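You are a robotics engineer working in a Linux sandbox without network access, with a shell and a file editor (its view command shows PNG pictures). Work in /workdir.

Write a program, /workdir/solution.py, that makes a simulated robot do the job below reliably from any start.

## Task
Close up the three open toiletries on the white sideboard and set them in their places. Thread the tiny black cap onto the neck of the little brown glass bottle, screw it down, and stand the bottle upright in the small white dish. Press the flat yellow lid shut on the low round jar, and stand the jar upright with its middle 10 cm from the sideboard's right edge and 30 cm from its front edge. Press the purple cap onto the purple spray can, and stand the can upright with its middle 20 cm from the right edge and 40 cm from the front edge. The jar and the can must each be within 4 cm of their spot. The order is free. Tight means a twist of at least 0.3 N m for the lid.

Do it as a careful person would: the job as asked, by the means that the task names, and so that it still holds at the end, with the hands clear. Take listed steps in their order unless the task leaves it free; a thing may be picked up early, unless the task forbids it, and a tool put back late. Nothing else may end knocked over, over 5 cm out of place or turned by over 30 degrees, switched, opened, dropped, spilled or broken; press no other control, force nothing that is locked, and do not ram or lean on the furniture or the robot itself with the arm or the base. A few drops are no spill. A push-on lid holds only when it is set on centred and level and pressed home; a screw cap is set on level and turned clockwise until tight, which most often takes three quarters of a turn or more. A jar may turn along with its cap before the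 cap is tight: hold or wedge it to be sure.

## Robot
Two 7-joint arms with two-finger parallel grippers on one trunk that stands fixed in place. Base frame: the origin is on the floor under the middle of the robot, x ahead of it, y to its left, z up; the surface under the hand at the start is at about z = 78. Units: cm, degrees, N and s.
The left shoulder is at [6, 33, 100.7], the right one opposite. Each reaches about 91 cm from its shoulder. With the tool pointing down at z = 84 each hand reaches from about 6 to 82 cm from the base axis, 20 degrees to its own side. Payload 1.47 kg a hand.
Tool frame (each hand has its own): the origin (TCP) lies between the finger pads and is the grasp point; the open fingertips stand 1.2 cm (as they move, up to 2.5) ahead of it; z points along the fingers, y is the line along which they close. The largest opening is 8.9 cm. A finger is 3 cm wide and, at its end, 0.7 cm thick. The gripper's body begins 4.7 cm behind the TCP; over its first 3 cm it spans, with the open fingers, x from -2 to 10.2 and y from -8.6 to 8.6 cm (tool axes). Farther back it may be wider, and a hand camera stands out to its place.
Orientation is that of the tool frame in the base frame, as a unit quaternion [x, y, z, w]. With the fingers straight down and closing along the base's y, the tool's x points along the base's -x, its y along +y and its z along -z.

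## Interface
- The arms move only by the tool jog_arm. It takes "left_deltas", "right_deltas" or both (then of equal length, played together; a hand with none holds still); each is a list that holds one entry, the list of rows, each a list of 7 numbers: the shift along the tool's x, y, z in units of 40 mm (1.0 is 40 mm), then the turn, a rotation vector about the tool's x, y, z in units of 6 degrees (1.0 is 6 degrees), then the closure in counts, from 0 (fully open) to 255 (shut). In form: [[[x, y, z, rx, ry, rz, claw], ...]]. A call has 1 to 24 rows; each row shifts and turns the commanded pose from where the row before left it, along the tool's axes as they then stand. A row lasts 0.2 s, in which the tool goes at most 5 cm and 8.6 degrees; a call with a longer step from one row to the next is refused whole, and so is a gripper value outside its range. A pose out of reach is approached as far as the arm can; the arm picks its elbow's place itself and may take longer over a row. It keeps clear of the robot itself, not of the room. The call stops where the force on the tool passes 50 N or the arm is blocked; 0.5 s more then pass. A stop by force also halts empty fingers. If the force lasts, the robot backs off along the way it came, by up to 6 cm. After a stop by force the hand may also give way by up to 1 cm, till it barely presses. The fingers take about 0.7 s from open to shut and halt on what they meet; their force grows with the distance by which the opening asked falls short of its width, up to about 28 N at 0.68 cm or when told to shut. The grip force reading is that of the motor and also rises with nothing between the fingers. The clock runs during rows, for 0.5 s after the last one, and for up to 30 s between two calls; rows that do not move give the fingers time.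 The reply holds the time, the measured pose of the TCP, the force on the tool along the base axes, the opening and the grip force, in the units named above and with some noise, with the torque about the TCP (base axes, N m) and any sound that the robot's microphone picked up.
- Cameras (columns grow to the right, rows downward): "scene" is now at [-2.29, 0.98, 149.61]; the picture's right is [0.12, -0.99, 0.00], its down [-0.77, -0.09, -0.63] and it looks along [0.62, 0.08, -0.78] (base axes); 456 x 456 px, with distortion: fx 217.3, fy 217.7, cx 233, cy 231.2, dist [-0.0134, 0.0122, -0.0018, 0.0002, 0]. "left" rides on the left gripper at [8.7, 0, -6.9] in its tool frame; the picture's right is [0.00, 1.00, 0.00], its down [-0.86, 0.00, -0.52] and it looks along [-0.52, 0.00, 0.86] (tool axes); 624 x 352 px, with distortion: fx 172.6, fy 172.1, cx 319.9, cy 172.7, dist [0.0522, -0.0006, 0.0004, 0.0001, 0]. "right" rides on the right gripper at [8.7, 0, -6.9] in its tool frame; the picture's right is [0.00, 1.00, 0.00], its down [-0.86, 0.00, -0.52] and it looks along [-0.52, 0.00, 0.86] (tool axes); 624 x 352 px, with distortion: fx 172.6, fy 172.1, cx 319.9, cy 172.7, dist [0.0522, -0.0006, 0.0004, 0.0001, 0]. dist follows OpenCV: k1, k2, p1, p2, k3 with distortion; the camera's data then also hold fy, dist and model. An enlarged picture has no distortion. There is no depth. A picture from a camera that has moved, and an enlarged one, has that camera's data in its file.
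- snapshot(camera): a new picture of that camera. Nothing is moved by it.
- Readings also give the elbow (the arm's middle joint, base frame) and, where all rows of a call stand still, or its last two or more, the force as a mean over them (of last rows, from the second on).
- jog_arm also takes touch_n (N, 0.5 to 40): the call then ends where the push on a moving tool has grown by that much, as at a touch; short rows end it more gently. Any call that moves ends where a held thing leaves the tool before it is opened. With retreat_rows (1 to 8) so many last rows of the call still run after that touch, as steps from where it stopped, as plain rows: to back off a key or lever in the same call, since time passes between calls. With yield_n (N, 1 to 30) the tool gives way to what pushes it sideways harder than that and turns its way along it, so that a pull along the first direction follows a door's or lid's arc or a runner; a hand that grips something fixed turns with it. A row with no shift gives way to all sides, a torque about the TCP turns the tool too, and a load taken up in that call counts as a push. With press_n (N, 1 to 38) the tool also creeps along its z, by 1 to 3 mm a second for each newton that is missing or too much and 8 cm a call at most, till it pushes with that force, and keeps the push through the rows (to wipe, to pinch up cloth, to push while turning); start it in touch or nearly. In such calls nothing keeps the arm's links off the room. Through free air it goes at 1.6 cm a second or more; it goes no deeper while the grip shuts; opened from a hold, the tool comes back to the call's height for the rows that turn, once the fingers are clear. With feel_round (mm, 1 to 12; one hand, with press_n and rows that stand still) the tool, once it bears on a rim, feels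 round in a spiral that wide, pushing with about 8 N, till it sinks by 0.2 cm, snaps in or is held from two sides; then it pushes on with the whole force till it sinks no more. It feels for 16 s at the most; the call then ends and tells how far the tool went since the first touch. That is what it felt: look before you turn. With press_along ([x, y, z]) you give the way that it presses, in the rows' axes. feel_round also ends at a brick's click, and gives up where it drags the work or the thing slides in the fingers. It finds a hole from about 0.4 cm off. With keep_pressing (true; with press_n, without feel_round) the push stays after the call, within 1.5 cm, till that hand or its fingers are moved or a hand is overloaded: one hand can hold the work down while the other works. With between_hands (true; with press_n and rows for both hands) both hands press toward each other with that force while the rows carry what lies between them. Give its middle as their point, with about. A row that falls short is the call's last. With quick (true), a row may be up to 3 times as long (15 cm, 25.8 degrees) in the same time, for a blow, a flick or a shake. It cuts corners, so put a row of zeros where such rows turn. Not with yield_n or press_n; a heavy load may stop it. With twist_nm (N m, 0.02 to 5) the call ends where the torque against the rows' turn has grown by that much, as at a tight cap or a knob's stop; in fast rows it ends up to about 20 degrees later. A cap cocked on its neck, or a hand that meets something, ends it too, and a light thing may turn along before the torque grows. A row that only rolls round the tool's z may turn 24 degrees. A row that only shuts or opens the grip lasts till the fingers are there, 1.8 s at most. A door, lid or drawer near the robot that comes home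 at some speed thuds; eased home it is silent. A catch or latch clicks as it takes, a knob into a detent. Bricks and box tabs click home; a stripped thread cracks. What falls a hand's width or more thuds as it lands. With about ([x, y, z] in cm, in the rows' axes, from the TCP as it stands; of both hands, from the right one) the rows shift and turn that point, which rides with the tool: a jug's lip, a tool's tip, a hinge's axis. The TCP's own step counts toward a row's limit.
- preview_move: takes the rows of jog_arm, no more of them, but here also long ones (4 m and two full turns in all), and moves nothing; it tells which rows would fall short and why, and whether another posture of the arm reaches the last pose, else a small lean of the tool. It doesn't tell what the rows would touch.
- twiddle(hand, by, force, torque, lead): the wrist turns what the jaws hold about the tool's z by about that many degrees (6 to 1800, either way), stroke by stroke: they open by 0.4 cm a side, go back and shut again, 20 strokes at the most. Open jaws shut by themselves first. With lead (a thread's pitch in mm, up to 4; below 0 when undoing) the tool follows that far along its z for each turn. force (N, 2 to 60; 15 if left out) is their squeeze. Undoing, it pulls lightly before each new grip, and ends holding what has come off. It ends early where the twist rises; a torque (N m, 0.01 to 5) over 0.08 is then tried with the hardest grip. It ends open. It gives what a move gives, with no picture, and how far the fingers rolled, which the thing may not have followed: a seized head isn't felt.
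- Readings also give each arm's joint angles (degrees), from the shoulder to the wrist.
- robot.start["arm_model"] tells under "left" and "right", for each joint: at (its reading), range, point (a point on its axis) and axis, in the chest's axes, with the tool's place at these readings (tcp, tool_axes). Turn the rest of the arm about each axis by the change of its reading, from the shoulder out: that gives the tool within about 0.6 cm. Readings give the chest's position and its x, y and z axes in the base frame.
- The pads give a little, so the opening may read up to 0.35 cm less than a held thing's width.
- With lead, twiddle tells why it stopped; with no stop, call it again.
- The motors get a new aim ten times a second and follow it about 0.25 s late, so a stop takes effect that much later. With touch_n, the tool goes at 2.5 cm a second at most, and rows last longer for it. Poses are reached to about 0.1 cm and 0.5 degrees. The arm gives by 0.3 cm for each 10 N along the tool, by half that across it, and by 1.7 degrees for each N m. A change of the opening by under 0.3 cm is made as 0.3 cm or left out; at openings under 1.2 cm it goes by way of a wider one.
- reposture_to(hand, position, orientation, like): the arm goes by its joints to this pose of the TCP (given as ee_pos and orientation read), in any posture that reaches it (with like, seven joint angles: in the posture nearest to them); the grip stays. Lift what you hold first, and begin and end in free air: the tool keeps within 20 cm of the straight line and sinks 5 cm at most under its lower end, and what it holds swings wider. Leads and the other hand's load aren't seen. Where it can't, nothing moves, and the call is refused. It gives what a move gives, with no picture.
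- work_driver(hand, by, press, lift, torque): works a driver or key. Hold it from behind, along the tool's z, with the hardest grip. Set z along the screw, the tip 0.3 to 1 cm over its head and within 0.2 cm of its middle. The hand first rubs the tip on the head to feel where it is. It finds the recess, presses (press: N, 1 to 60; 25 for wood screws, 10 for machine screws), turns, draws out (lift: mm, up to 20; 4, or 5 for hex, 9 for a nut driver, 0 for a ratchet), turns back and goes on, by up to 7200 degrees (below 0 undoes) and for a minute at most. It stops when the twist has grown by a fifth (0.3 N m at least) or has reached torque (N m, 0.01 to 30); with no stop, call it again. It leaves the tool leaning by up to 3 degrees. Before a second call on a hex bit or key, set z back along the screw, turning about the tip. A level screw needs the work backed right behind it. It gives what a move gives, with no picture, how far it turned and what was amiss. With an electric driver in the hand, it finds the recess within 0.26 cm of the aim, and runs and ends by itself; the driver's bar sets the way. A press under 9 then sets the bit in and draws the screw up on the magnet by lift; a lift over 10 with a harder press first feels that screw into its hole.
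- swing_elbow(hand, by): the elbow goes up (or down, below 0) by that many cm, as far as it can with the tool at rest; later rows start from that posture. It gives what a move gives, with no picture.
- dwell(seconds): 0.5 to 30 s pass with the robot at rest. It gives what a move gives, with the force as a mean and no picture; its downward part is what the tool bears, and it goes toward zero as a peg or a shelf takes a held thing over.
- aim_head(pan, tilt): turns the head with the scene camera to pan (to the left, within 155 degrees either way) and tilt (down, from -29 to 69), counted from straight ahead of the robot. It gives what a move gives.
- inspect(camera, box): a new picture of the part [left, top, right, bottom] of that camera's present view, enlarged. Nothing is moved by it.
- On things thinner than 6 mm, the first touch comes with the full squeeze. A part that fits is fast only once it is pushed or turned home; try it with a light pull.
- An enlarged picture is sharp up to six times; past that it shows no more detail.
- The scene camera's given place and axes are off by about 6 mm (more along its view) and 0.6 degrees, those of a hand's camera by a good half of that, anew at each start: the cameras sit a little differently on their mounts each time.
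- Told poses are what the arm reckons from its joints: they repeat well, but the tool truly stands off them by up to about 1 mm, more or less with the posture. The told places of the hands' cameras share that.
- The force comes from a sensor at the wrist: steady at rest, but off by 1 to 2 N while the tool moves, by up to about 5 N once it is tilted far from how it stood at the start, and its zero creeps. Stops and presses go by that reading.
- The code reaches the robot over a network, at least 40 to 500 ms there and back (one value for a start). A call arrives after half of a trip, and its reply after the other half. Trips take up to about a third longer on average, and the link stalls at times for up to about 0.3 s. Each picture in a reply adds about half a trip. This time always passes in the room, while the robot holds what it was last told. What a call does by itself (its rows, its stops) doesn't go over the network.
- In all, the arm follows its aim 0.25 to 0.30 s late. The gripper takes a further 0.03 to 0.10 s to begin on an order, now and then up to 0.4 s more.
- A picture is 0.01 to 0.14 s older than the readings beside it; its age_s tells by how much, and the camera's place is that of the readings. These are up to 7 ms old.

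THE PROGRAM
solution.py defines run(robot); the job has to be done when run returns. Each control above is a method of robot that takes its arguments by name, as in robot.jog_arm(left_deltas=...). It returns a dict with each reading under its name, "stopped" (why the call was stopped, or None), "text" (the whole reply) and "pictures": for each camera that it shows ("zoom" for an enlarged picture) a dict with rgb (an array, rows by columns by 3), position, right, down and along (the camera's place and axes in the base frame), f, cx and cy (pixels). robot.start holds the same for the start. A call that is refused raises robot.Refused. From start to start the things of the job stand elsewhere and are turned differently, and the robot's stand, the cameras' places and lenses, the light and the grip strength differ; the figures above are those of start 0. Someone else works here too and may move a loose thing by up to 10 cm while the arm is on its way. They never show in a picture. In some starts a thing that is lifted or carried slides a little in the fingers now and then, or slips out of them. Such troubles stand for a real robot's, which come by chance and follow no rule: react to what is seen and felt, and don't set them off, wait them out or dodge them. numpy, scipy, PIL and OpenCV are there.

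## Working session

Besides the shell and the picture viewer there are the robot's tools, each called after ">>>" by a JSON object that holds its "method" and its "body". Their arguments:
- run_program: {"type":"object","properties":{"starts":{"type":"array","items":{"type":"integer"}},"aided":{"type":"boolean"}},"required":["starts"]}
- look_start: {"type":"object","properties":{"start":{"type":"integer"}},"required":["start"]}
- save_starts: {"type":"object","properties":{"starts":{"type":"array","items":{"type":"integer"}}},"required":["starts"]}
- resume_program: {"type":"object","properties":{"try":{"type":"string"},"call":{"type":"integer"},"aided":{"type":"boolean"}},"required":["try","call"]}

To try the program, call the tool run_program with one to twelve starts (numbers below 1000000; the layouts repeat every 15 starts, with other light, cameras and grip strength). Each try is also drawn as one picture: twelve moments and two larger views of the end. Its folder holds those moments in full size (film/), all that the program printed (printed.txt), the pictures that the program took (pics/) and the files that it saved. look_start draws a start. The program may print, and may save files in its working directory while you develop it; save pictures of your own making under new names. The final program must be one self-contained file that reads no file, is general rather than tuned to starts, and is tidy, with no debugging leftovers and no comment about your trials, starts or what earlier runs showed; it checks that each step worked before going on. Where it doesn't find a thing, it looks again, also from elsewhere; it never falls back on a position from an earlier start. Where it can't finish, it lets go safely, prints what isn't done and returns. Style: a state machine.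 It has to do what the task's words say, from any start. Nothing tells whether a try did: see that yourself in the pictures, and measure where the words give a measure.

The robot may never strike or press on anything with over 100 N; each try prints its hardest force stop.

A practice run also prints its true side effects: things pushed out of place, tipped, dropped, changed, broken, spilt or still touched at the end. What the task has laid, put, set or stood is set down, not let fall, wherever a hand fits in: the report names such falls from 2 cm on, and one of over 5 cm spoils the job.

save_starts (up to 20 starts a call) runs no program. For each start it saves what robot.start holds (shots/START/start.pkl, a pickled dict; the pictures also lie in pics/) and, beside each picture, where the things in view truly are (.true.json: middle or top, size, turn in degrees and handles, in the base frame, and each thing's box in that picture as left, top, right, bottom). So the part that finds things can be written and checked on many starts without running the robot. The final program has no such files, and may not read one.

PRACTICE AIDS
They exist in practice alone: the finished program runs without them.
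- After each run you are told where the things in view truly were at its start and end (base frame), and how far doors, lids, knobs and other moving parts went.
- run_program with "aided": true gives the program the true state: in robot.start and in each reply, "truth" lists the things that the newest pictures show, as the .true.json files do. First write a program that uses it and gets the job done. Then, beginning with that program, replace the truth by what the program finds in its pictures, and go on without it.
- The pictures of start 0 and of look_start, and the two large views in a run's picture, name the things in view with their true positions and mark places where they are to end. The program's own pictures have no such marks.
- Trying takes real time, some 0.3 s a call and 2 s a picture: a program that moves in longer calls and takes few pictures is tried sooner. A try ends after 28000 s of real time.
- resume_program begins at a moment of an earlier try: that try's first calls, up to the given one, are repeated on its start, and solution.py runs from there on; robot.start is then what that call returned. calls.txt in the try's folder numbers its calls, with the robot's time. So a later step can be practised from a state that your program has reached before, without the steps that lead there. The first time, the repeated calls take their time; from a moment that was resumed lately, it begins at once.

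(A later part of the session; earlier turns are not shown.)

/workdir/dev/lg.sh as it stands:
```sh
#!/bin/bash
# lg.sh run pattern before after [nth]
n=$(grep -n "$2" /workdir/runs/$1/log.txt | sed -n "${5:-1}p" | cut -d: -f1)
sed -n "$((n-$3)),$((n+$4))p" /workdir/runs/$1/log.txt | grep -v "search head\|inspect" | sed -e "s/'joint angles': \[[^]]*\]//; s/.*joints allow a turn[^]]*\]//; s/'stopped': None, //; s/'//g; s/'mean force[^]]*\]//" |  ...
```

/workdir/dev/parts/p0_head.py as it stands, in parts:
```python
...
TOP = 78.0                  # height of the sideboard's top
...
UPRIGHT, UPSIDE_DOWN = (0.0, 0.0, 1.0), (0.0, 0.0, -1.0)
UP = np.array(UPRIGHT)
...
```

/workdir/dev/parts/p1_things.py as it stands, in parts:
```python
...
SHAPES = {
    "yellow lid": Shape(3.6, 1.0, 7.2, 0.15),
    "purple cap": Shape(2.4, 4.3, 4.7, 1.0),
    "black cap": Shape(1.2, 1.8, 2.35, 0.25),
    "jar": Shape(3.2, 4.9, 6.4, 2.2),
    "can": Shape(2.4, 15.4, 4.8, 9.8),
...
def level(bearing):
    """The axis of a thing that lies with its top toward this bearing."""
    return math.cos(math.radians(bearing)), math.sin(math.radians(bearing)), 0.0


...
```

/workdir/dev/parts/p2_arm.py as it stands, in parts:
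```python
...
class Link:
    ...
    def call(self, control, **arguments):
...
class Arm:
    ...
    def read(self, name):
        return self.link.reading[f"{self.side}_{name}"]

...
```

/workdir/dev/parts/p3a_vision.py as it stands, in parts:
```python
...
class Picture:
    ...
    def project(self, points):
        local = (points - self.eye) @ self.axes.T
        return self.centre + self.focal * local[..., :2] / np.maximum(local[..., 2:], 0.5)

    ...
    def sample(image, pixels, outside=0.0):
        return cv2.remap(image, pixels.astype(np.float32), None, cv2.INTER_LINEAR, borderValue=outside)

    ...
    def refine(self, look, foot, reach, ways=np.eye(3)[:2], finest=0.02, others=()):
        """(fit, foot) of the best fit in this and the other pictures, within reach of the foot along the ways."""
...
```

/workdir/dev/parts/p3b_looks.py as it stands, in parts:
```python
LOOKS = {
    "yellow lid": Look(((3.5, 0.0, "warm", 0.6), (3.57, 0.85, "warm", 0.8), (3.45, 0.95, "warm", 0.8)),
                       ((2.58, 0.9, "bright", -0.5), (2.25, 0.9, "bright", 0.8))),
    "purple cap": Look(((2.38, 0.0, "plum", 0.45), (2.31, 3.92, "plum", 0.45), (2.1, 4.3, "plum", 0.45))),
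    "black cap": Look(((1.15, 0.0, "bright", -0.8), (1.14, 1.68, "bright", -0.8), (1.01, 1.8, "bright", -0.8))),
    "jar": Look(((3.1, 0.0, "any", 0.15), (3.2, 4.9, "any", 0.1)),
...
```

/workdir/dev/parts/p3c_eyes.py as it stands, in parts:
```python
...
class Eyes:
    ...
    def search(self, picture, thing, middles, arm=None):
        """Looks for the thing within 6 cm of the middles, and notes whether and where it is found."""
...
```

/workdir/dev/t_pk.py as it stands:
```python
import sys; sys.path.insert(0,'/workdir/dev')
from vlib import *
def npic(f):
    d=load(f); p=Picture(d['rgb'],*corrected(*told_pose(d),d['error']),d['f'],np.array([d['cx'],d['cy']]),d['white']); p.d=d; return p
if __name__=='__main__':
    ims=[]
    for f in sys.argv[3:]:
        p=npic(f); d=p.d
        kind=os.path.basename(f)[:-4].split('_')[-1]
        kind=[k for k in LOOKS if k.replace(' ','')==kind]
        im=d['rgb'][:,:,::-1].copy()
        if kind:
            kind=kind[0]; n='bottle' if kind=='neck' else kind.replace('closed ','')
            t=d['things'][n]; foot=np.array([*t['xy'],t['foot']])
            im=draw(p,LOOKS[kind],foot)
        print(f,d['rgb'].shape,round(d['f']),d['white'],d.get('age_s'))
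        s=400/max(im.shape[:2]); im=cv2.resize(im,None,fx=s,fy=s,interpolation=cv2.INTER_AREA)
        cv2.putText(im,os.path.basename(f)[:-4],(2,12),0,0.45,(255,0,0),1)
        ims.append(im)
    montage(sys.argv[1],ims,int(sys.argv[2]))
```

View /workdir/runs/033_start14/film.png

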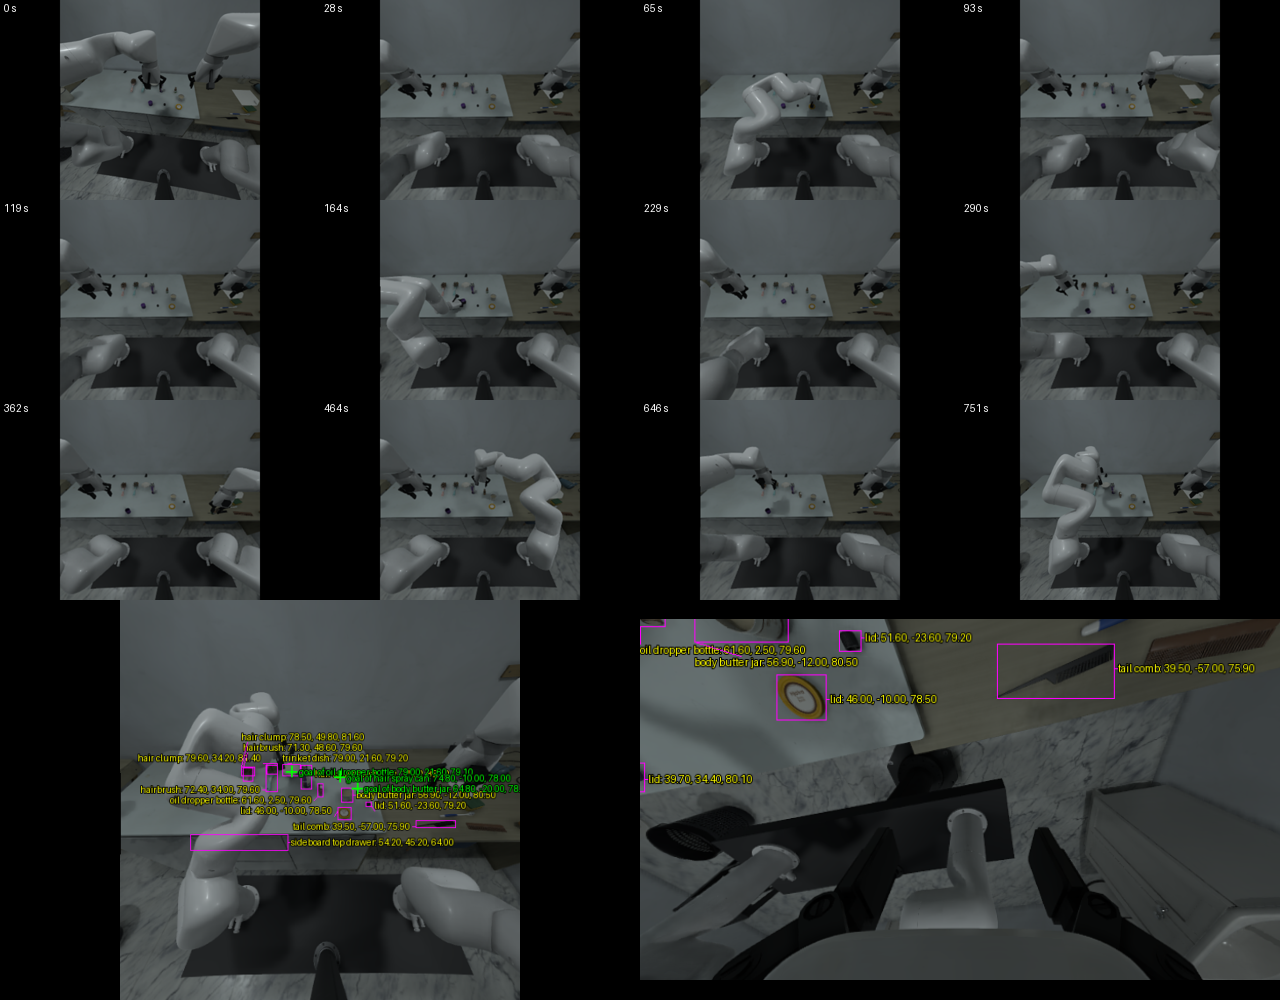

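```bash
cd /workdir; dev/lg.sh 033_start14 "TROUBLE the black cap left" 22 1; echo ======; dev/lg.sh 033_start14 "TROUBLE the purple cap left" 22 1; echo =====; grep -n -B12 "TROUBLE the right arm did not" runs/033_start14/log.txt | cut -c1-420; grep -n -A14 "STATE survey 223.5" runs/033_start14/log.txt | grep "@" | cut -c1-200
```

```text
    {time_s: 208.1, ee_pos: [47.74, 4.6, 85.75], wrist_force: [-0.3, 0.4, -0.1], ft_torque: [-0.05, -0.03, 0.02], opening: 4.76, grip_force: 0.1, }
#89 jog_arm {left_deltas: 1 rows sum [0.04, -0.04, 0.07, 0.11, 0.12, -0.08] claw 118}
    {time_s: 209.1, ee_pos: [47.75, 4.73, 85.75], wrist_force: [-0.4, 0.1, 0.0], ft_torque: [-0.01, -0.05, -0.01], opening: 4.76, grip_force: 0.0, }
@ STATE take 209.1 (black cap, left, 25.0, [46.2, 5.7, 78.0], h 5.52, turned 0)
#90 jog_arm {left_deltas: 10 rows sum [1.92, 0.0, 4.12, 0.0, 0.0, 0.0] claw 118, touch_n: 5}
    {time_s: 211.8, ee_pos: [47.74, 4.71, 81.21], wrist_force: [-0.3, 0.0, 0.1], ft_torque: [-0.02, -0.05, -0.01], opening: 4.76, grip_force: 0.1, }
#91 jog_arm {left_deltas: 1 rows sum [0.0, 0.0, 0.0, 0.0, 0.0, 0.0] claw 255}
    {time_s: 213.2, ee_pos: [47.74, 4.72, 81.22], wrist_force: [-0.4, 0.1, 0.1], mean force: [-0.33, -0.03, 0.04], ft_torque: [-0.02, -0.06, -0.01], opening: 2.36, grip_force: 28.0, }
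@ STATE turn_over 213.2 (black cap, left, 25.0, [46.2, 5.7, 78.0], h 0.99, turned 0)
#92 jog_arm {left_deltas: 15 rows sum [-8.82, 0.0, -18.93, 0.0, 25.0, 0.0] claw 255}
    {time_s: 217.8, ee_pos: [47.7, 4.65, 101.99], wrist_force: [0.0, 0.1, -0.2], ft_torque: [-0.02, 0.0, 0.0], opening: 2.36, grip_force: 27.8, }
#93 jog_arm {left_deltas: 5 rows sum [-3.83, -0.89, 0.0, 0.0, 0.0, 29.88] claw 255}
    {time_s: 219.5, ee_pos: [45.17, 7.74, 102.04], wrist_force: [-0.2, 0.1, 0.0], ft_torque: [-0.02, -0.03, 0.0], opening: 2.36, grip_force: 28.0, }
#94 jog_arm {left_deltas: 19 rows sum [-17.01, 0.0, 7.93, -0.0, 65.0, -0.0] claw 255}
    {stopped: stopped in row 11 (left hand): the held thing left the tool; the commanded pose is now the measured one, time_s: 222.4, ee_pos: [45.18, 7.68, 98.7], wrist_force: [0.2, -0.2, 0.2], ft_torque: [0.01, 0.02, -0.02], opening: 0.0, grip_force: 22.8, }
 | stopped in row 11 (left hand): the held thing left the tool; the commanded pose is now the measured one
@ TROUBLE the black cap left the fingers
@ STATE recover 222.4 (black cap, left, 25.0, [46.2, 5.7, 78.0], h 18.47, turned 0)
======
@ sight left purple cap 0.9 fit 0.57 [51.68 20.72]  [0.11 0.1 ]
#103 jog_arm {left_deltas: 1 rows sum [-0.03, 0.01, 0.01, 0.0, 0.0, 0.0] claw 51}
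    {time_s: 239.4, ee_pos: [51.5, 21.07, 88.73], wrist_force: [-0.1, 0.4, 0.1], ft_torque: [-0.06, -0.01, -0.02], opening: 7.07, grip_force: 0.1, }
#104 jog_arm {left_deltas: 1 rows sum [-0.02, -0.1, 0.06, 0.18, -0.21, -0.21] claw 51}
    {time_s: 240.4, ee_pos: [51.37, 20.99, 88.71], wrist_force: [0.1, 0.2, -0.1], ft_torque: [-0.05, 0.01, -0.01], opening: 7.07, grip_force: 0.1, }
@ STATE take 240.4 (purple cap, left, 25.0, [52.0, 20.8, 78.0], h 8.20, turned 0)
#105 jog_arm {left_deltas: 15 rows sum [3.17, 0.0, 6.8, 0.0, 0.0, 0.0] claw 51, touch_n: 5}
    {time_s: 244.1, ee_pos: [51.41, 21.01, 81.23], wrist_force: [0.0, 0.5, 0.0], ft_torque: [-0.07, 0.0, -0.02], opening: 7.07, grip_force: 0.1, }
#106 jog_arm {left_deltas: 1 rows sum [0.0, 0.0, 0.0, 0.0, 0.0, 0.0] claw 255}
    {time_s: 245.7, ee_pos: [51.42, 20.98, 81.24], wrist_force: [0.0, 0.3, 0.1], mean force: [-0.08, 0.22, 0.1], ft_torque: [-0.04, 0.0, -0.01], opening: 4.49, grip_force: 28.1, }
@ STATE turn_over 245.7 (purple cap, left, 25.0, [52.0, 20.8, 78.0], h 0.73, turned 0)
#107 jog_arm {left_deltas: 15 rows sum [-8.8, 0.0, -18.87, -0.0, 25.0, -0.0] claw 255}
    {time_s: 249.6, ee_pos: [51.36, 21.07, 102.1], wrist_force: [-0.3, 0.1, -0.1], ft_torque: [-0.02, -0.05, 0.0], opening: 4.49, grip_force: 27.2, }
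#108 jog_arm {left_deltas: 24 rows sum [0.24, 0.09, 0.0, 0.0, 0.0, 178.4] claw 255}
    {stopped: stopped in row 23 (left hand): the held thing left the tool; the commanded pose is now the measured one, time_s: 254.8, ee_pos: [51.37, 21.35, 102.15], wrist_force: [-0.3, 0.0, 0.1], ft_torque: [-0.02, -0.05, 0.0], opening: 0.0, grip_force: 22.6,
 | heard: thud | stopped in row 23 (left hand): the held thing left the tool; the commanded pose is now the measured one
@ TROUBLE the purple cap left the fingers
@ STATE recover 254.8 (purple cap, left, 25.0, [52.0, 20.8, 78.0], h 21.64, turned 0)
=====
435-    {'stopped': None, 'time_s': 343.1, 'ee_pos': [66.56, -5.33, 83.13], 'wrist_force': [-0.6, 0.1, -0.3], 'ft_torque': [0.0, -0.13, 0.02], 'opening': 5.59, 'grip_force': 0.0, 'joint angles': [171.1, -59.8, -117.2, 83.0, -80.4, 75.2, -76.2]}
436-    right joints allow a turn about the tool's z of: [250.0, -90.0]
437-#144 jog_arm {'right_deltas': '1 rows sum [0.0, 0.0, 0.0, 0.0, 0.0, 0.0] claw 255'}
438-    {'stopped': None, 'time_s': 345.0, 'ee_pos': [66.56, -5.33, 83.13], 'wrist_force': [-0.6, 0.0, -0.2], 'mean force': [-0.64, 0.1, -0.23], 'ft_torque': [0.0, -0.12, 0.02], 'opening': 3.16, 'grip_force': 27.8, 'joint angles': [171.1, -59.8, -117.2, 83.0, -80.4, 75.2, -76.2]}
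439-    right joints allow a turn about the tool's z of: [250.0, -90.0]
440-@ STATE turn_over 345.0 ('closed bottle', 'right', 25.0, [61.3, 2.9, 78.0], 'h 3.11', 'turned 0')
441-#145 jog_arm {'right_deltas': '14 rows sum [-7.99, 0.0, -17.13, -0.0, 25.0, 0.0] claw 255'}
442-    {'stopped': None, 'time_s': 348.3, 'ee_pos': [66.6, -5.5, 102.04], 'wrist_force': [-0.8, -0.2, -0.8], 'ft_torque': [0.03, -0.14, 0.02], 'opening': 3.16, 'grip_force': 27.4, 'joint angles': [175.4, -63.0, -89.5, 55.0, -80.8, 104.9, -93.9]}
443-    right hand out of reach, approached as far as the arm can: row 13 (row 13: joint 1 at its end (1 is at the shoulder); short by 0.1 cm and 6.0 degrees) | right joints allow a turn about the tool's z of: [270.0, -80.0]
444-#146 jog_arm {'right_deltas': '20 rows sum [8.4, 0.34, 0.0, 0.0, 0.0, 141.35] claw 255'}
445-    {'stopped': None, 'time_s': 349.4, 'ee_pos': [65.41, -4.04, 101.66], 'wrist_force': [-0.7, 0.1, -0.4], 'ft_torque': [0.01, -0.12, 0.0], 'opening': 3.16, 'grip_force': 27.9, 'joint angles': [175.4, -60.8, -93.1, 57.6, -76.2, 102.4, -91.8]}
446-    right hand out of reach, approached as far as the arm can: row 1 (row 1: joint 1 at its end (1 is at the shoulder); short by 1.7 cm and 0.0 degrees) | right joints allow a turn about the tool's z of: [260.0, -80.0]
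447:@ TROUBLE the right arm did not get there: it fell short
284:@ STATE survey 223.5 
289-@ search head yellow lid 1 fit 0.70 [ 45.97 -10.  ]  [-0.03 -0.  ]
290-@ search head purple cap 1 fit 0.63 [51.51 20.94]  [0.06 0.12]
291-@ search head can 1 fit 0.54 [67.15 11.41]  [0.35 0.41]
292-@ search head bottle 1 fit 0.55 [66.98 -5.39]  [0.16 0.21]
293-@ search head jar 1 fit 0.61 [ 56.99 -11.97]  [0.24 0.03]
294-@ search head dish 1 fit 0.69 [79.01 22.12]  [0.09 0.52]
295-@ search head bottle 1 fit 0.55 [66.98 -5.39]  [0.16 0.21]
296-@ search head closed bottle 1 fit 0.56 [66.91 -5.39]  [0.16 0.21]
297-@ TOPPLE purple cap 0 ('left', Pose(pos=array([51.41238263, 20.98334736, 81.1794247 ]), yaw=313.5, tilt=25.0), Pose(pos=array([51.40717409, 21.31620788, 80.51345171]), yaw=135.09944375510779, tilt
298-@ STATE approach 229.3 ('purple cap', 'left', 25.0, [52.0, 20.8, 78.0], 'h 30.25', 'turned 0')
```

```bash
cd /workdir; python - <<'E'
import glob,re,numpy as np
for r in sorted(glob.glob('runs/0[1-3]*')):
    try: s=open(r+'/log.txt').read()
    except OSError: continue
    J=np.array([[float(x) for x in m.split(',')] for m in re.findall(r"'joint angles': \[([^\]]*)\]",s)])
    if len(J)<50 or int(r[5:8])<19: continue
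    print(r[5:],len(J),np.abs(J).max(0).round().astype(int).tolist(),'short',s.count('out of reach'))
E
grep -n "right_deltas\|'joint angles'" runs/033_start14/log.txt | awk -F: '$1>405 && $1<440' | sed -e "s/'wrist_force.*'joint/ joint/" | cut -c1-220
```

```text
019_start0 186 [95, 69, 74, 148, 94, 98, 159] short 0
019_start1 183 [133, 57, 147, 145, 165, 100, 154] short 0
019_start2 179 [107, 55, 70, 148, 85, 100, 156] short 0
019_start3 177 [82, 59, 52, 140, 94, 100, 150] short 0
019_start4 175 [119, 59, 114, 157, 104, 97, 163] short 0
019_start5 176 [88, 54, 46, 157, 86, 99, 167] short 0
020_start10 172 [76, 59, 72, 158, 107, 96, 160] short 0
020_start11 172 [167, 60, 143, 158, 102, 100, 153] short 0
020_start12 349 [85, 69, 38, 158, 104, 115, 163] short 0
020_start14 172 [72, 57, 52, 143, 99, 98, 151] short 0
020_start6 173 [91, 55, 62, 145, 87, 99, 161] short 0
020_start7 174 [79, 77, 44, 137, 89, 97, 163] short 0
020_start8 175 [106, 60, 126, 139, 87, 100, 151] short 0
020_start9 176 [76, 67, 58, 148, 98, 113, 148] short 0
021_start12 246 [171, 66, 142, 162, 150, 97, 164] short 0
021_start28 201 [80, 56, 41, 145, 98, 95, 148] short 0
021_start43 175 [90, 56, 51, 145, 98, 95, 148] short 0
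028_start0 201 [136, 70, 161, 147, 94, 117, 151] short 0
028_start12 189 [169, 70, 139, 161, 151, 116, 164] short 0
028_start13 189 [90, 71, 50, 145, 98, 118, 149] short 0
028_start7 188 [91, 76, 59, 136, 89, 119, 154] short 0
029_start3 300 [169, 74, 153, 142, 93, 121, 154] short 0
030_start6 325 [136, 55, 160, 146, 87, 102, 157] short 0
030_start9 327 [136, 67, 148, 149, 124, 114, 148] short 0
031_start14 247 [80, 67, 50, 146, 37, 113, 148] short 0
031_start5 239 [128, 71, 146, 157, 86, 117, 161] short 0
032_start2 215 [134, 54, 160, 148, 85, 101, 160] short 0
033_start14 219 [176, 66, 161, 151, 128, 114, 162] short 2
408:    {'stopped': None, 'time_s': 325.7, 'ee_pos': [33.05, 38.91, 110.75],  joint angles': [26.4, -43.5, -23.4, 126.3, -15.9, 94.6, 20.1]}
411:#135 jog_arm {'right_deltas': '1 rows sum [0.0, 0.0, 0.0, 0.0, 0.0, 0.0] claw 95'}
412:    {'stopped': None, 'time_s': 327.1, 'ee_pos': [32.94, -39.06, 110.67],  joint angles': [43.5, -50.2, -31.5, 125.6, -24.0, 99.1, 30.5]}
414:#136 jog_arm {'right_deltas': '24 rows sum [9.54, 17.65, 5.47, -33.69, -24.96, -151.95] claw 95'}
415:    {'stopped': None, 'time_s': 332.7, 'ee_pos': [53.5, -18.34, 104.08],  joint angles': [117.6, -36.9, -71.4, 113.0, -60.1, 83.5, -85.6]}
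417:#137 jog_arm {'right_deltas': '5 rows sum [-0.93, 18.34, 5.03, 0.0, 0.0, 0.0] claw 95'}
418:    {'stopped': None, 'time_s': 334.6, 'ee_pos': [66.66, -5.16, 99.88],  joint angles': [173.7, -49.5, -111.0, 70.6, -70.3, 88.3, -88.0]}
422:#139 jog_arm {'right_deltas': '3 rows sum [3.59, -0.28, 7.49, 0.0, 0.0, 0.0] claw 95'}
423:    {'stopped': None, 'time_s': 336.4, 'ee_pos': [66.44, -5.39, 91.58],  joint angles': [170.6, -53.6, -113.0, 79.7, -74.5, 81.1, -81.4]}
427:#141 jog_arm {'right_deltas': '1 rows sum [-0.09, -0.01, 0.04, 0.0, 0.0, 0.0] claw 95'}
428:    {'stopped': None, 'time_s': 337.9, 'ee_pos': [66.55, -5.5, 91.59],  joint angles': [170.5, -53.6, -113.0, 79.6, -74.5, 81.0, -81.5]}
430:#142 jog_arm {'right_deltas': '1 rows sum [0.01, 0.1, -0.12, -0.05, 0.14, -0.02] claw 95'}
431:    {'stopped': None, 'time_s': 338.8, 'ee_pos': [66.53, -5.39, 91.68],  joint angles': [170.7, -53.7, -113.0, 79.4, -74.5, 81.2, -81.6]}
434:#143 jog_arm {'right_deltas': '18 rows sum [3.63, 0.0, 7.79, 0.0, 0.0, 0.0] claw 95', 'touch_n': 5}
435:    {'stopped': None, 'time_s': 343.1, 'ee_pos': [66.56, -5.33, 83.13],  joint angles': [171.1, -59.8, -117.2, 83.0, -80.4, 75.2, -76.2]}
437:#144 jog_arm {'right_deltas': '1 rows sum [0.0, 0.0, 0.0, 0.0, 0.0, 0.0] claw 255'}
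438:    {'stopped': None, 'time_s': 345.0, 'ee_pos': [66.56, -5.33, 83.13],  joint angles': [171.1, -59.8, -117.2, 83.0, -80.4, 75.2, -76.2]}
```

```bash
cd /workdir/runs/033_start14; ls *exam0*; python ../../dev/t_pk.py a 4 $(ls *exam*purple* | head -8) $(ls *exam*black*) $(ls *exam?_bottle*) > /dev/null
```

```text
081_exam0_purplecap.pkl
121_exam0_purplecap.pkl
133_exam0_purplecap.pkl
201_exam0_closedbottle.pkl
225_exam0_can.pkl
284_exam0_bottle.pkl
296_exam0_blackcap.pkl
318_exam0_can.pkl
```

View /workdir/view/a.png

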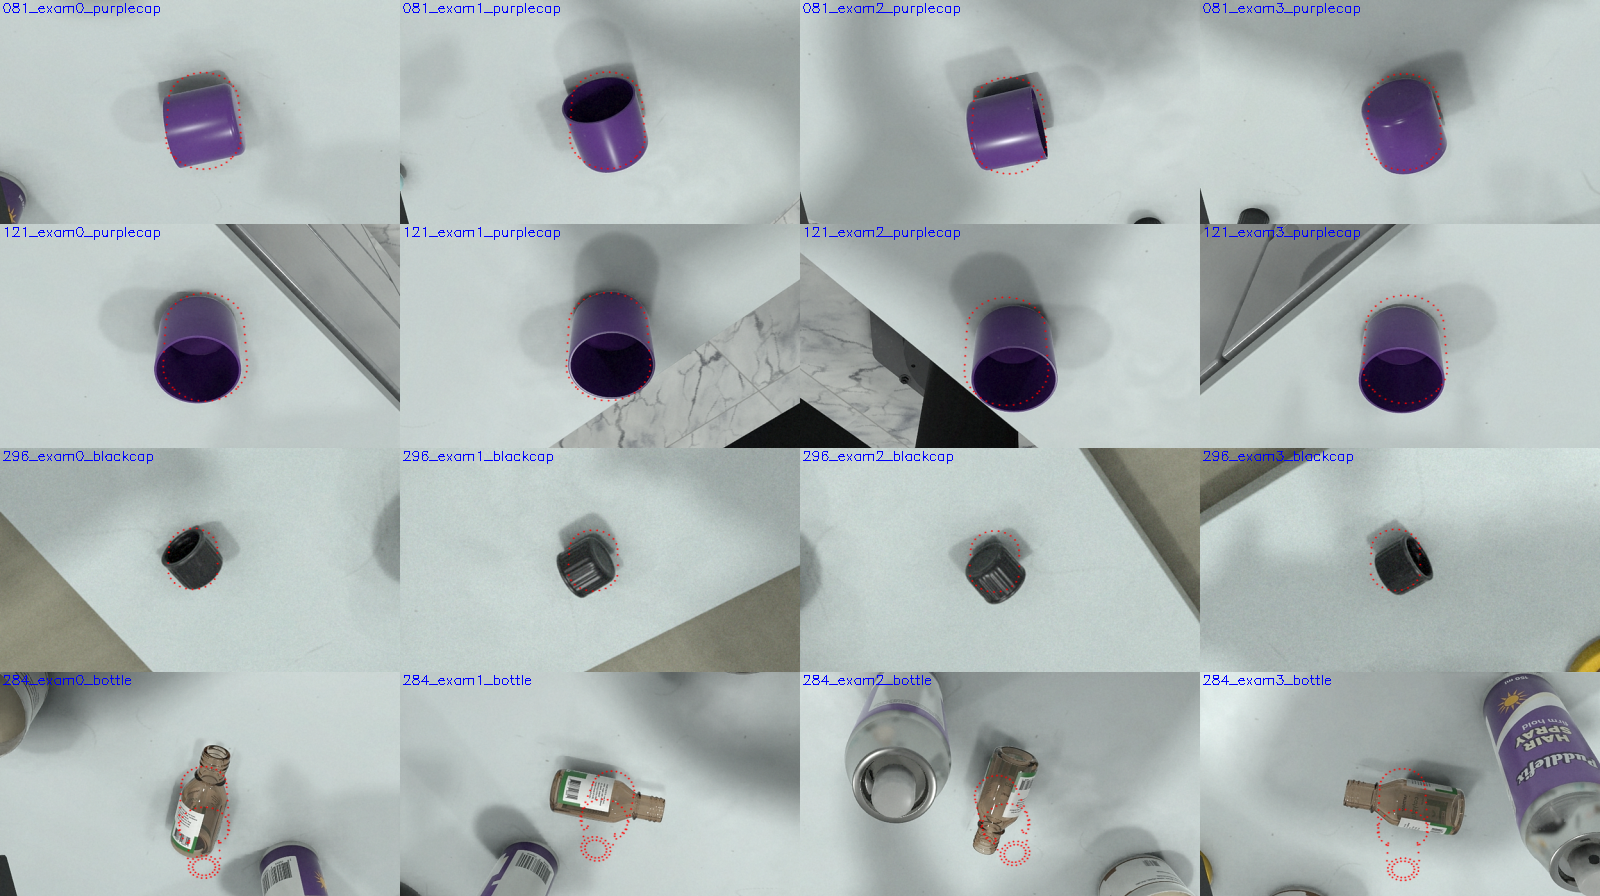

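```bash
cd /workdir; python - <<'E'
import glob,re,numpy as np
for r in ('020_start11','021_start12','028_start12','029_start3','028_start0','019_start1'):
    L=open('runs/'+r+'/log.txt').read().split('\n'); st=''; hist=[]; shown=0; armed=True
    for l in L:
        if l.startswith('@ STATE'): st=l[8:60]
        if l.startswith('#'): call=l[:40]
        m=re.search(r"'ee_pos': (\[[^\]]*\]).*'joint angles': \[([^\]]*)\]",l)
        if m:
            J=[float(x) for x in m[2].split(',')]; hist.append((call[:30],st,m[1],np.round(J).astype(int).tolist()))
            if abs(J[0])>130 and armed:
                print(r); [print('   ',*h) for h in hist[-4:]]; armed=False
            if abs(J[0])<60: armed=True
E
```

```text
020_start11
    #138 jog_arm {'right_deltas':  take 264.6 ('bottle', 'right', -25.0, [51.6, -9.8, 7 [56.84, -22.8, 82.93] [126, -31, -120, 127, -6, 28, -67]
    #139 jog_arm {'right_deltas':  take 264.6 ('bottle', 'right', -25.0, [51.6, -9.8, 7 [56.85, -22.81, 82.95] [126, -31, -120, 127, -6, 28, -67]
    #140 jog_arm {'right_deltas':  carry 270.0 ('bottle', 'right', -25.0, [51.6, -9.8,  [56.79, -22.84, 85.92] [122, -27, -115, 126, -2, 32, -68]
    #142 jog_arm {'right_deltas':  carry 270.0 ('bottle', 'right', -25.0, [51.6, -9.8,  [51.26, -9.87, 85.94] [167, -7, -143, 140, -18, 9, 14]
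021_start12
    #321 jog_arm {'left_deltas': ' look_around 547.4 ('black cap', 'right', 0.0, [42.2, [68.0, 28.32, 104.01] [1, 32, 6, 60, -3, 88, 2]
    #323 jog_arm {'left_deltas': ' approach 594.4 ('closed bottle', 'left', -62.0, [84. [67.98, 28.32, 103.97] [1, 32, 6, 61, -3, 87, 2]
    #324 jog_arm {'left_deltas': ' approach 594.4 ('closed bottle', 'left', -62.0, [84. [41.55, 0.1, 99.79] [107, -34, -63, 160, 14, -25, -44]
    #326 jog_arm {'left_deltas': ' approach 594.4 ('closed bottle', 'left', -62.0, [84. [41.32, 0.33, 91.21] [135, -42, -96, 162, 6, -43, -50]
028_start12
    #238 reposture_to {'hand': 'le survey 408.1  [33.01, 39.04, 110.73] [-6, -38, -5, 127, -3, 91, 3]
    #240 jog_arm {'left_deltas': ' approach 416.9 ('closed bottle', 'left', -62.0, [84. [33.0, 39.03, 110.76] [-6, -38, -4, 127, -3, 91, 3]
    #241 jog_arm {'left_deltas': ' approach 416.9 ('closed bottle', 'left', -62.0, [84. [41.51, 0.1, 99.83] [107, -35, -63, 160, 18, -24, -47]
    #243 jog_arm {'left_deltas': ' approach 416.9 ('closed bottle', 'left', -62.0, [84. [41.51, 0.24, 91.19] [134, -43, -95, 161, 8, -42, -53]
029_start3
    #283 jog_arm {'left_deltas': ' survey 555.8  [33.47, 39.28, 110.8] [-50, -42, 23, 126, 15, 94, -20]
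    #284 reposture_to {'hand': 'le survey 555.8  [33.03, 38.97, 110.67] [-6, -38, -4, 127, -3, 91, 3]
    #286 jog_arm {'right_deltas':  carry 564.9 ('black cap', 'right', 0.0, [51.4, 1.0,  [33.15, -39.05, 99.86] [56, -65, -44, 142, -40, 94, 43]
    #288 jog_arm {'right_deltas':  carry 564.9 ('black cap', 'right', 0.0, [51.4, 1.0,  [51.42, 1.08, 99.8] [169, -33, -115, 87, -30, 80, 48]
028_start0
    #22 jog_arm {'left_deltas': '2 calibrate 16.1  [37.2, -17.8, 100.02] [104, 45, -73, 77, 43, 88, 96]
    #24 jog_arm {'left_deltas': '8 calibrate 16.1  [54.47, -1.95, 100.01] [80, 46, -73, 76, 43, 88, 96]
    #26 jog_arm {'left_deltas': '9 calibrate 16.1  [45.38, -10.26, 83.95] [97, 54, -67, 94, 52, 69, 90]
    #28 jog_arm {'left_deltas': '2 calibrate 16.1  [33.05, 38.97, 110.81] [136, 42, -161, 127, 13, 93, -16]
019_start1
    #158 jog_arm {'right_deltas':  set_down 344.3 ('bottle', 'right', -55.0, [57.6, -7. [57.02, -8.13, 82.85] [-23, 28, 46, 127, -162, 23, 144]
    #159 jog_arm {'right_deltas':  set_down 344.3 ('bottle', 'right', -55.0, [57.6, -7. [57.02, -8.13, 82.85] [-23, 28, 46, 127, -162, 23, 144]
    #160 jog_arm {'right_deltas':  set_down 344.3 ('bottle', 'right', -55.0, [57.6, -7. [57.0, -8.26, 91.21] [-27, 15, 51, 124, -156, 10, 145]
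    #162 jog_arm {'right_deltas':  survey 352.1  [33.01, -38.96, 110.77] [-133, 52, 147, 125, -26, 100, 33]
```

```bash
cd /workdir/dev; cat > t_mouth2.py <<'E'
from t_pk import *
def hollow(p,kind,middle,end):
    s=SHAPES[kind]; end=np.array(end); c=middle+end*s.height/2
    sight=(p.eye-c)/np.linalg.norm(p.eye-c); facing=sight@end
    u=np.cross(end,sight); u/=np.linalg.norm(u); v=np.cross(u,end)
    a=np.linspace(0,2*np.pi,24,endpoint=False)
    ring=np.cos(a)[:,None]*u+np.sin(a)[:,None]*v
    disc=c+s.radius*np.array([0.2,0.45,0.7])[:,None,None]*ring
    b=np.linspace(0.3,2.84,12); wall=middle+s.radius*(np.cos(b)[:,None]*u+np.sin(b)[:,None]*v)+np.array([-.3,0,.3])[:,None,None]*s.height*end
    B=p.cues['bright']; d=p.sample(B,p.project(disc)); w=p.sample(B,p.project(wall))
    return facing,np.median(d),np.median(w)
def pics(pat):
    ps=[npic(f) for f in sorted(glob.glob(pat))]
    for p in ps: p.hidden=p.d['hidden'].astype(np.float32)
    return ps
if __name__=='__main__':
  for f in sorted(glob.glob('/workdir/runs/03[3-9]*/*exam0_*cap.pkl')):
    ps=pics(f.replace('exam0','exam?')); kind='purple cap' if 'purple' in f else 'black cap'
    t=ps[0].d['truth'][kind]; c=np.array([*t['centre'][:2],TOP])
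    res=sorted(((*ps[0].refine(replace(LOOKS[kind],axis=ax),c,1.0,finest=0.08,others=ps[1:]),ax) for ax in [UPRIGHT,UPSIDE_DOWN]+[level(b) for b in range(0,360,5)]),key=lambda r:-r[0])
    fit,foot,ax=res[0]
    print(f[14:],t['tilt'],t['yaw'],'best %.2f'%fit,np.round(ax,2),'up/down',[round(r[0],2) for r in res if r[2][2]],'lying %.2f'%max(r[0] for r in res if not r[2][2]))
    mid=foot+UP*(SHAPES[kind].height/2 if ax[2] else SHAPES[kind].radius)
    for e in (1,-1):
        print('   ',e,[np.round(h,2).tolist() for h in (hollow(p,kind,mid,e*np.array(ax)) for p in ps) if h[0]>0.15])
  for kind in ('purple cap','black cap'):
    out=[]
    for f in sorted(glob.glob('/workdir/runs/0[23][0189]*/*sight*_'+kind.replace(' ','')+'.pkl')):
        p=npic(f); t=p.d['truth'][kind]; th=p.d['things'][kind]
        if t['tilt'] or th['lost']: continue
        h=hollow(p,kind,np.array([*th['xy'],TOP+SHAPES[kind].height/2]),UP); out.append((h[1],h[1]-h[2]))
    print(kind,len(out),np.percentile(out,[0,5,50,95,100],axis=0).round(2).T)
E
python t_mouth2.py
```

```text
033_start14/081_exam0_purplecap.pkl 90 -135.0 best 0.43 [-0.71  0.71  0.  ] up/down [0.22, 0.17] lying 0.43
    1 [[0.55, -1.03, -0.64]]
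    -1 [[0.55, -1.98, -0.6]]
033_start14/121_exam0_purplecap.pkl 180 176.0 best 0.47 [ 0.  0. -1.] up/down [0.47, 0.26] lying 0.31
    1 []
    -1 [[0.77, -1.67, -0.63], [0.78, -1.84, -0.75], [0.76, -1.84, -0.84], [0.76, -1.64, -0.65]]
033_start14/133_exam0_purplecap.pkl 180 176.0 best 0.46 [ 0.  0. -1.] up/down [0.46, 0.26] lying 0.31
    1 []
    -1 [[0.77, -1.67, -0.63], [0.77, -1.85, -0.73], [0.77, -1.87, -0.86], [0.76, -1.67, -0.7]]
033_start14/296_exam0_blackcap.pkl 90 92.0 best 0.45 [1. 0. 0.] up/down [0.28, 0.25] lying 0.45
    1 [[0.32, -1.1, -1.1], [0.47, -1.25, -1.22]]
    -1 [[0.46, -1.98, -1.2], [0.31, -2.04, -1.49]]
purple cap 45 [[-1.07 -1.03 -0.83 -0.59 -0.42]
 [-0.49 -0.45 -0.18  0.12  0.24]]
black cap 57 [[-1.92 -1.74 -1.16 -0.67 -0.24]
 [-0.69 -0.58 -0.24  0.3   0.7 ]]
```

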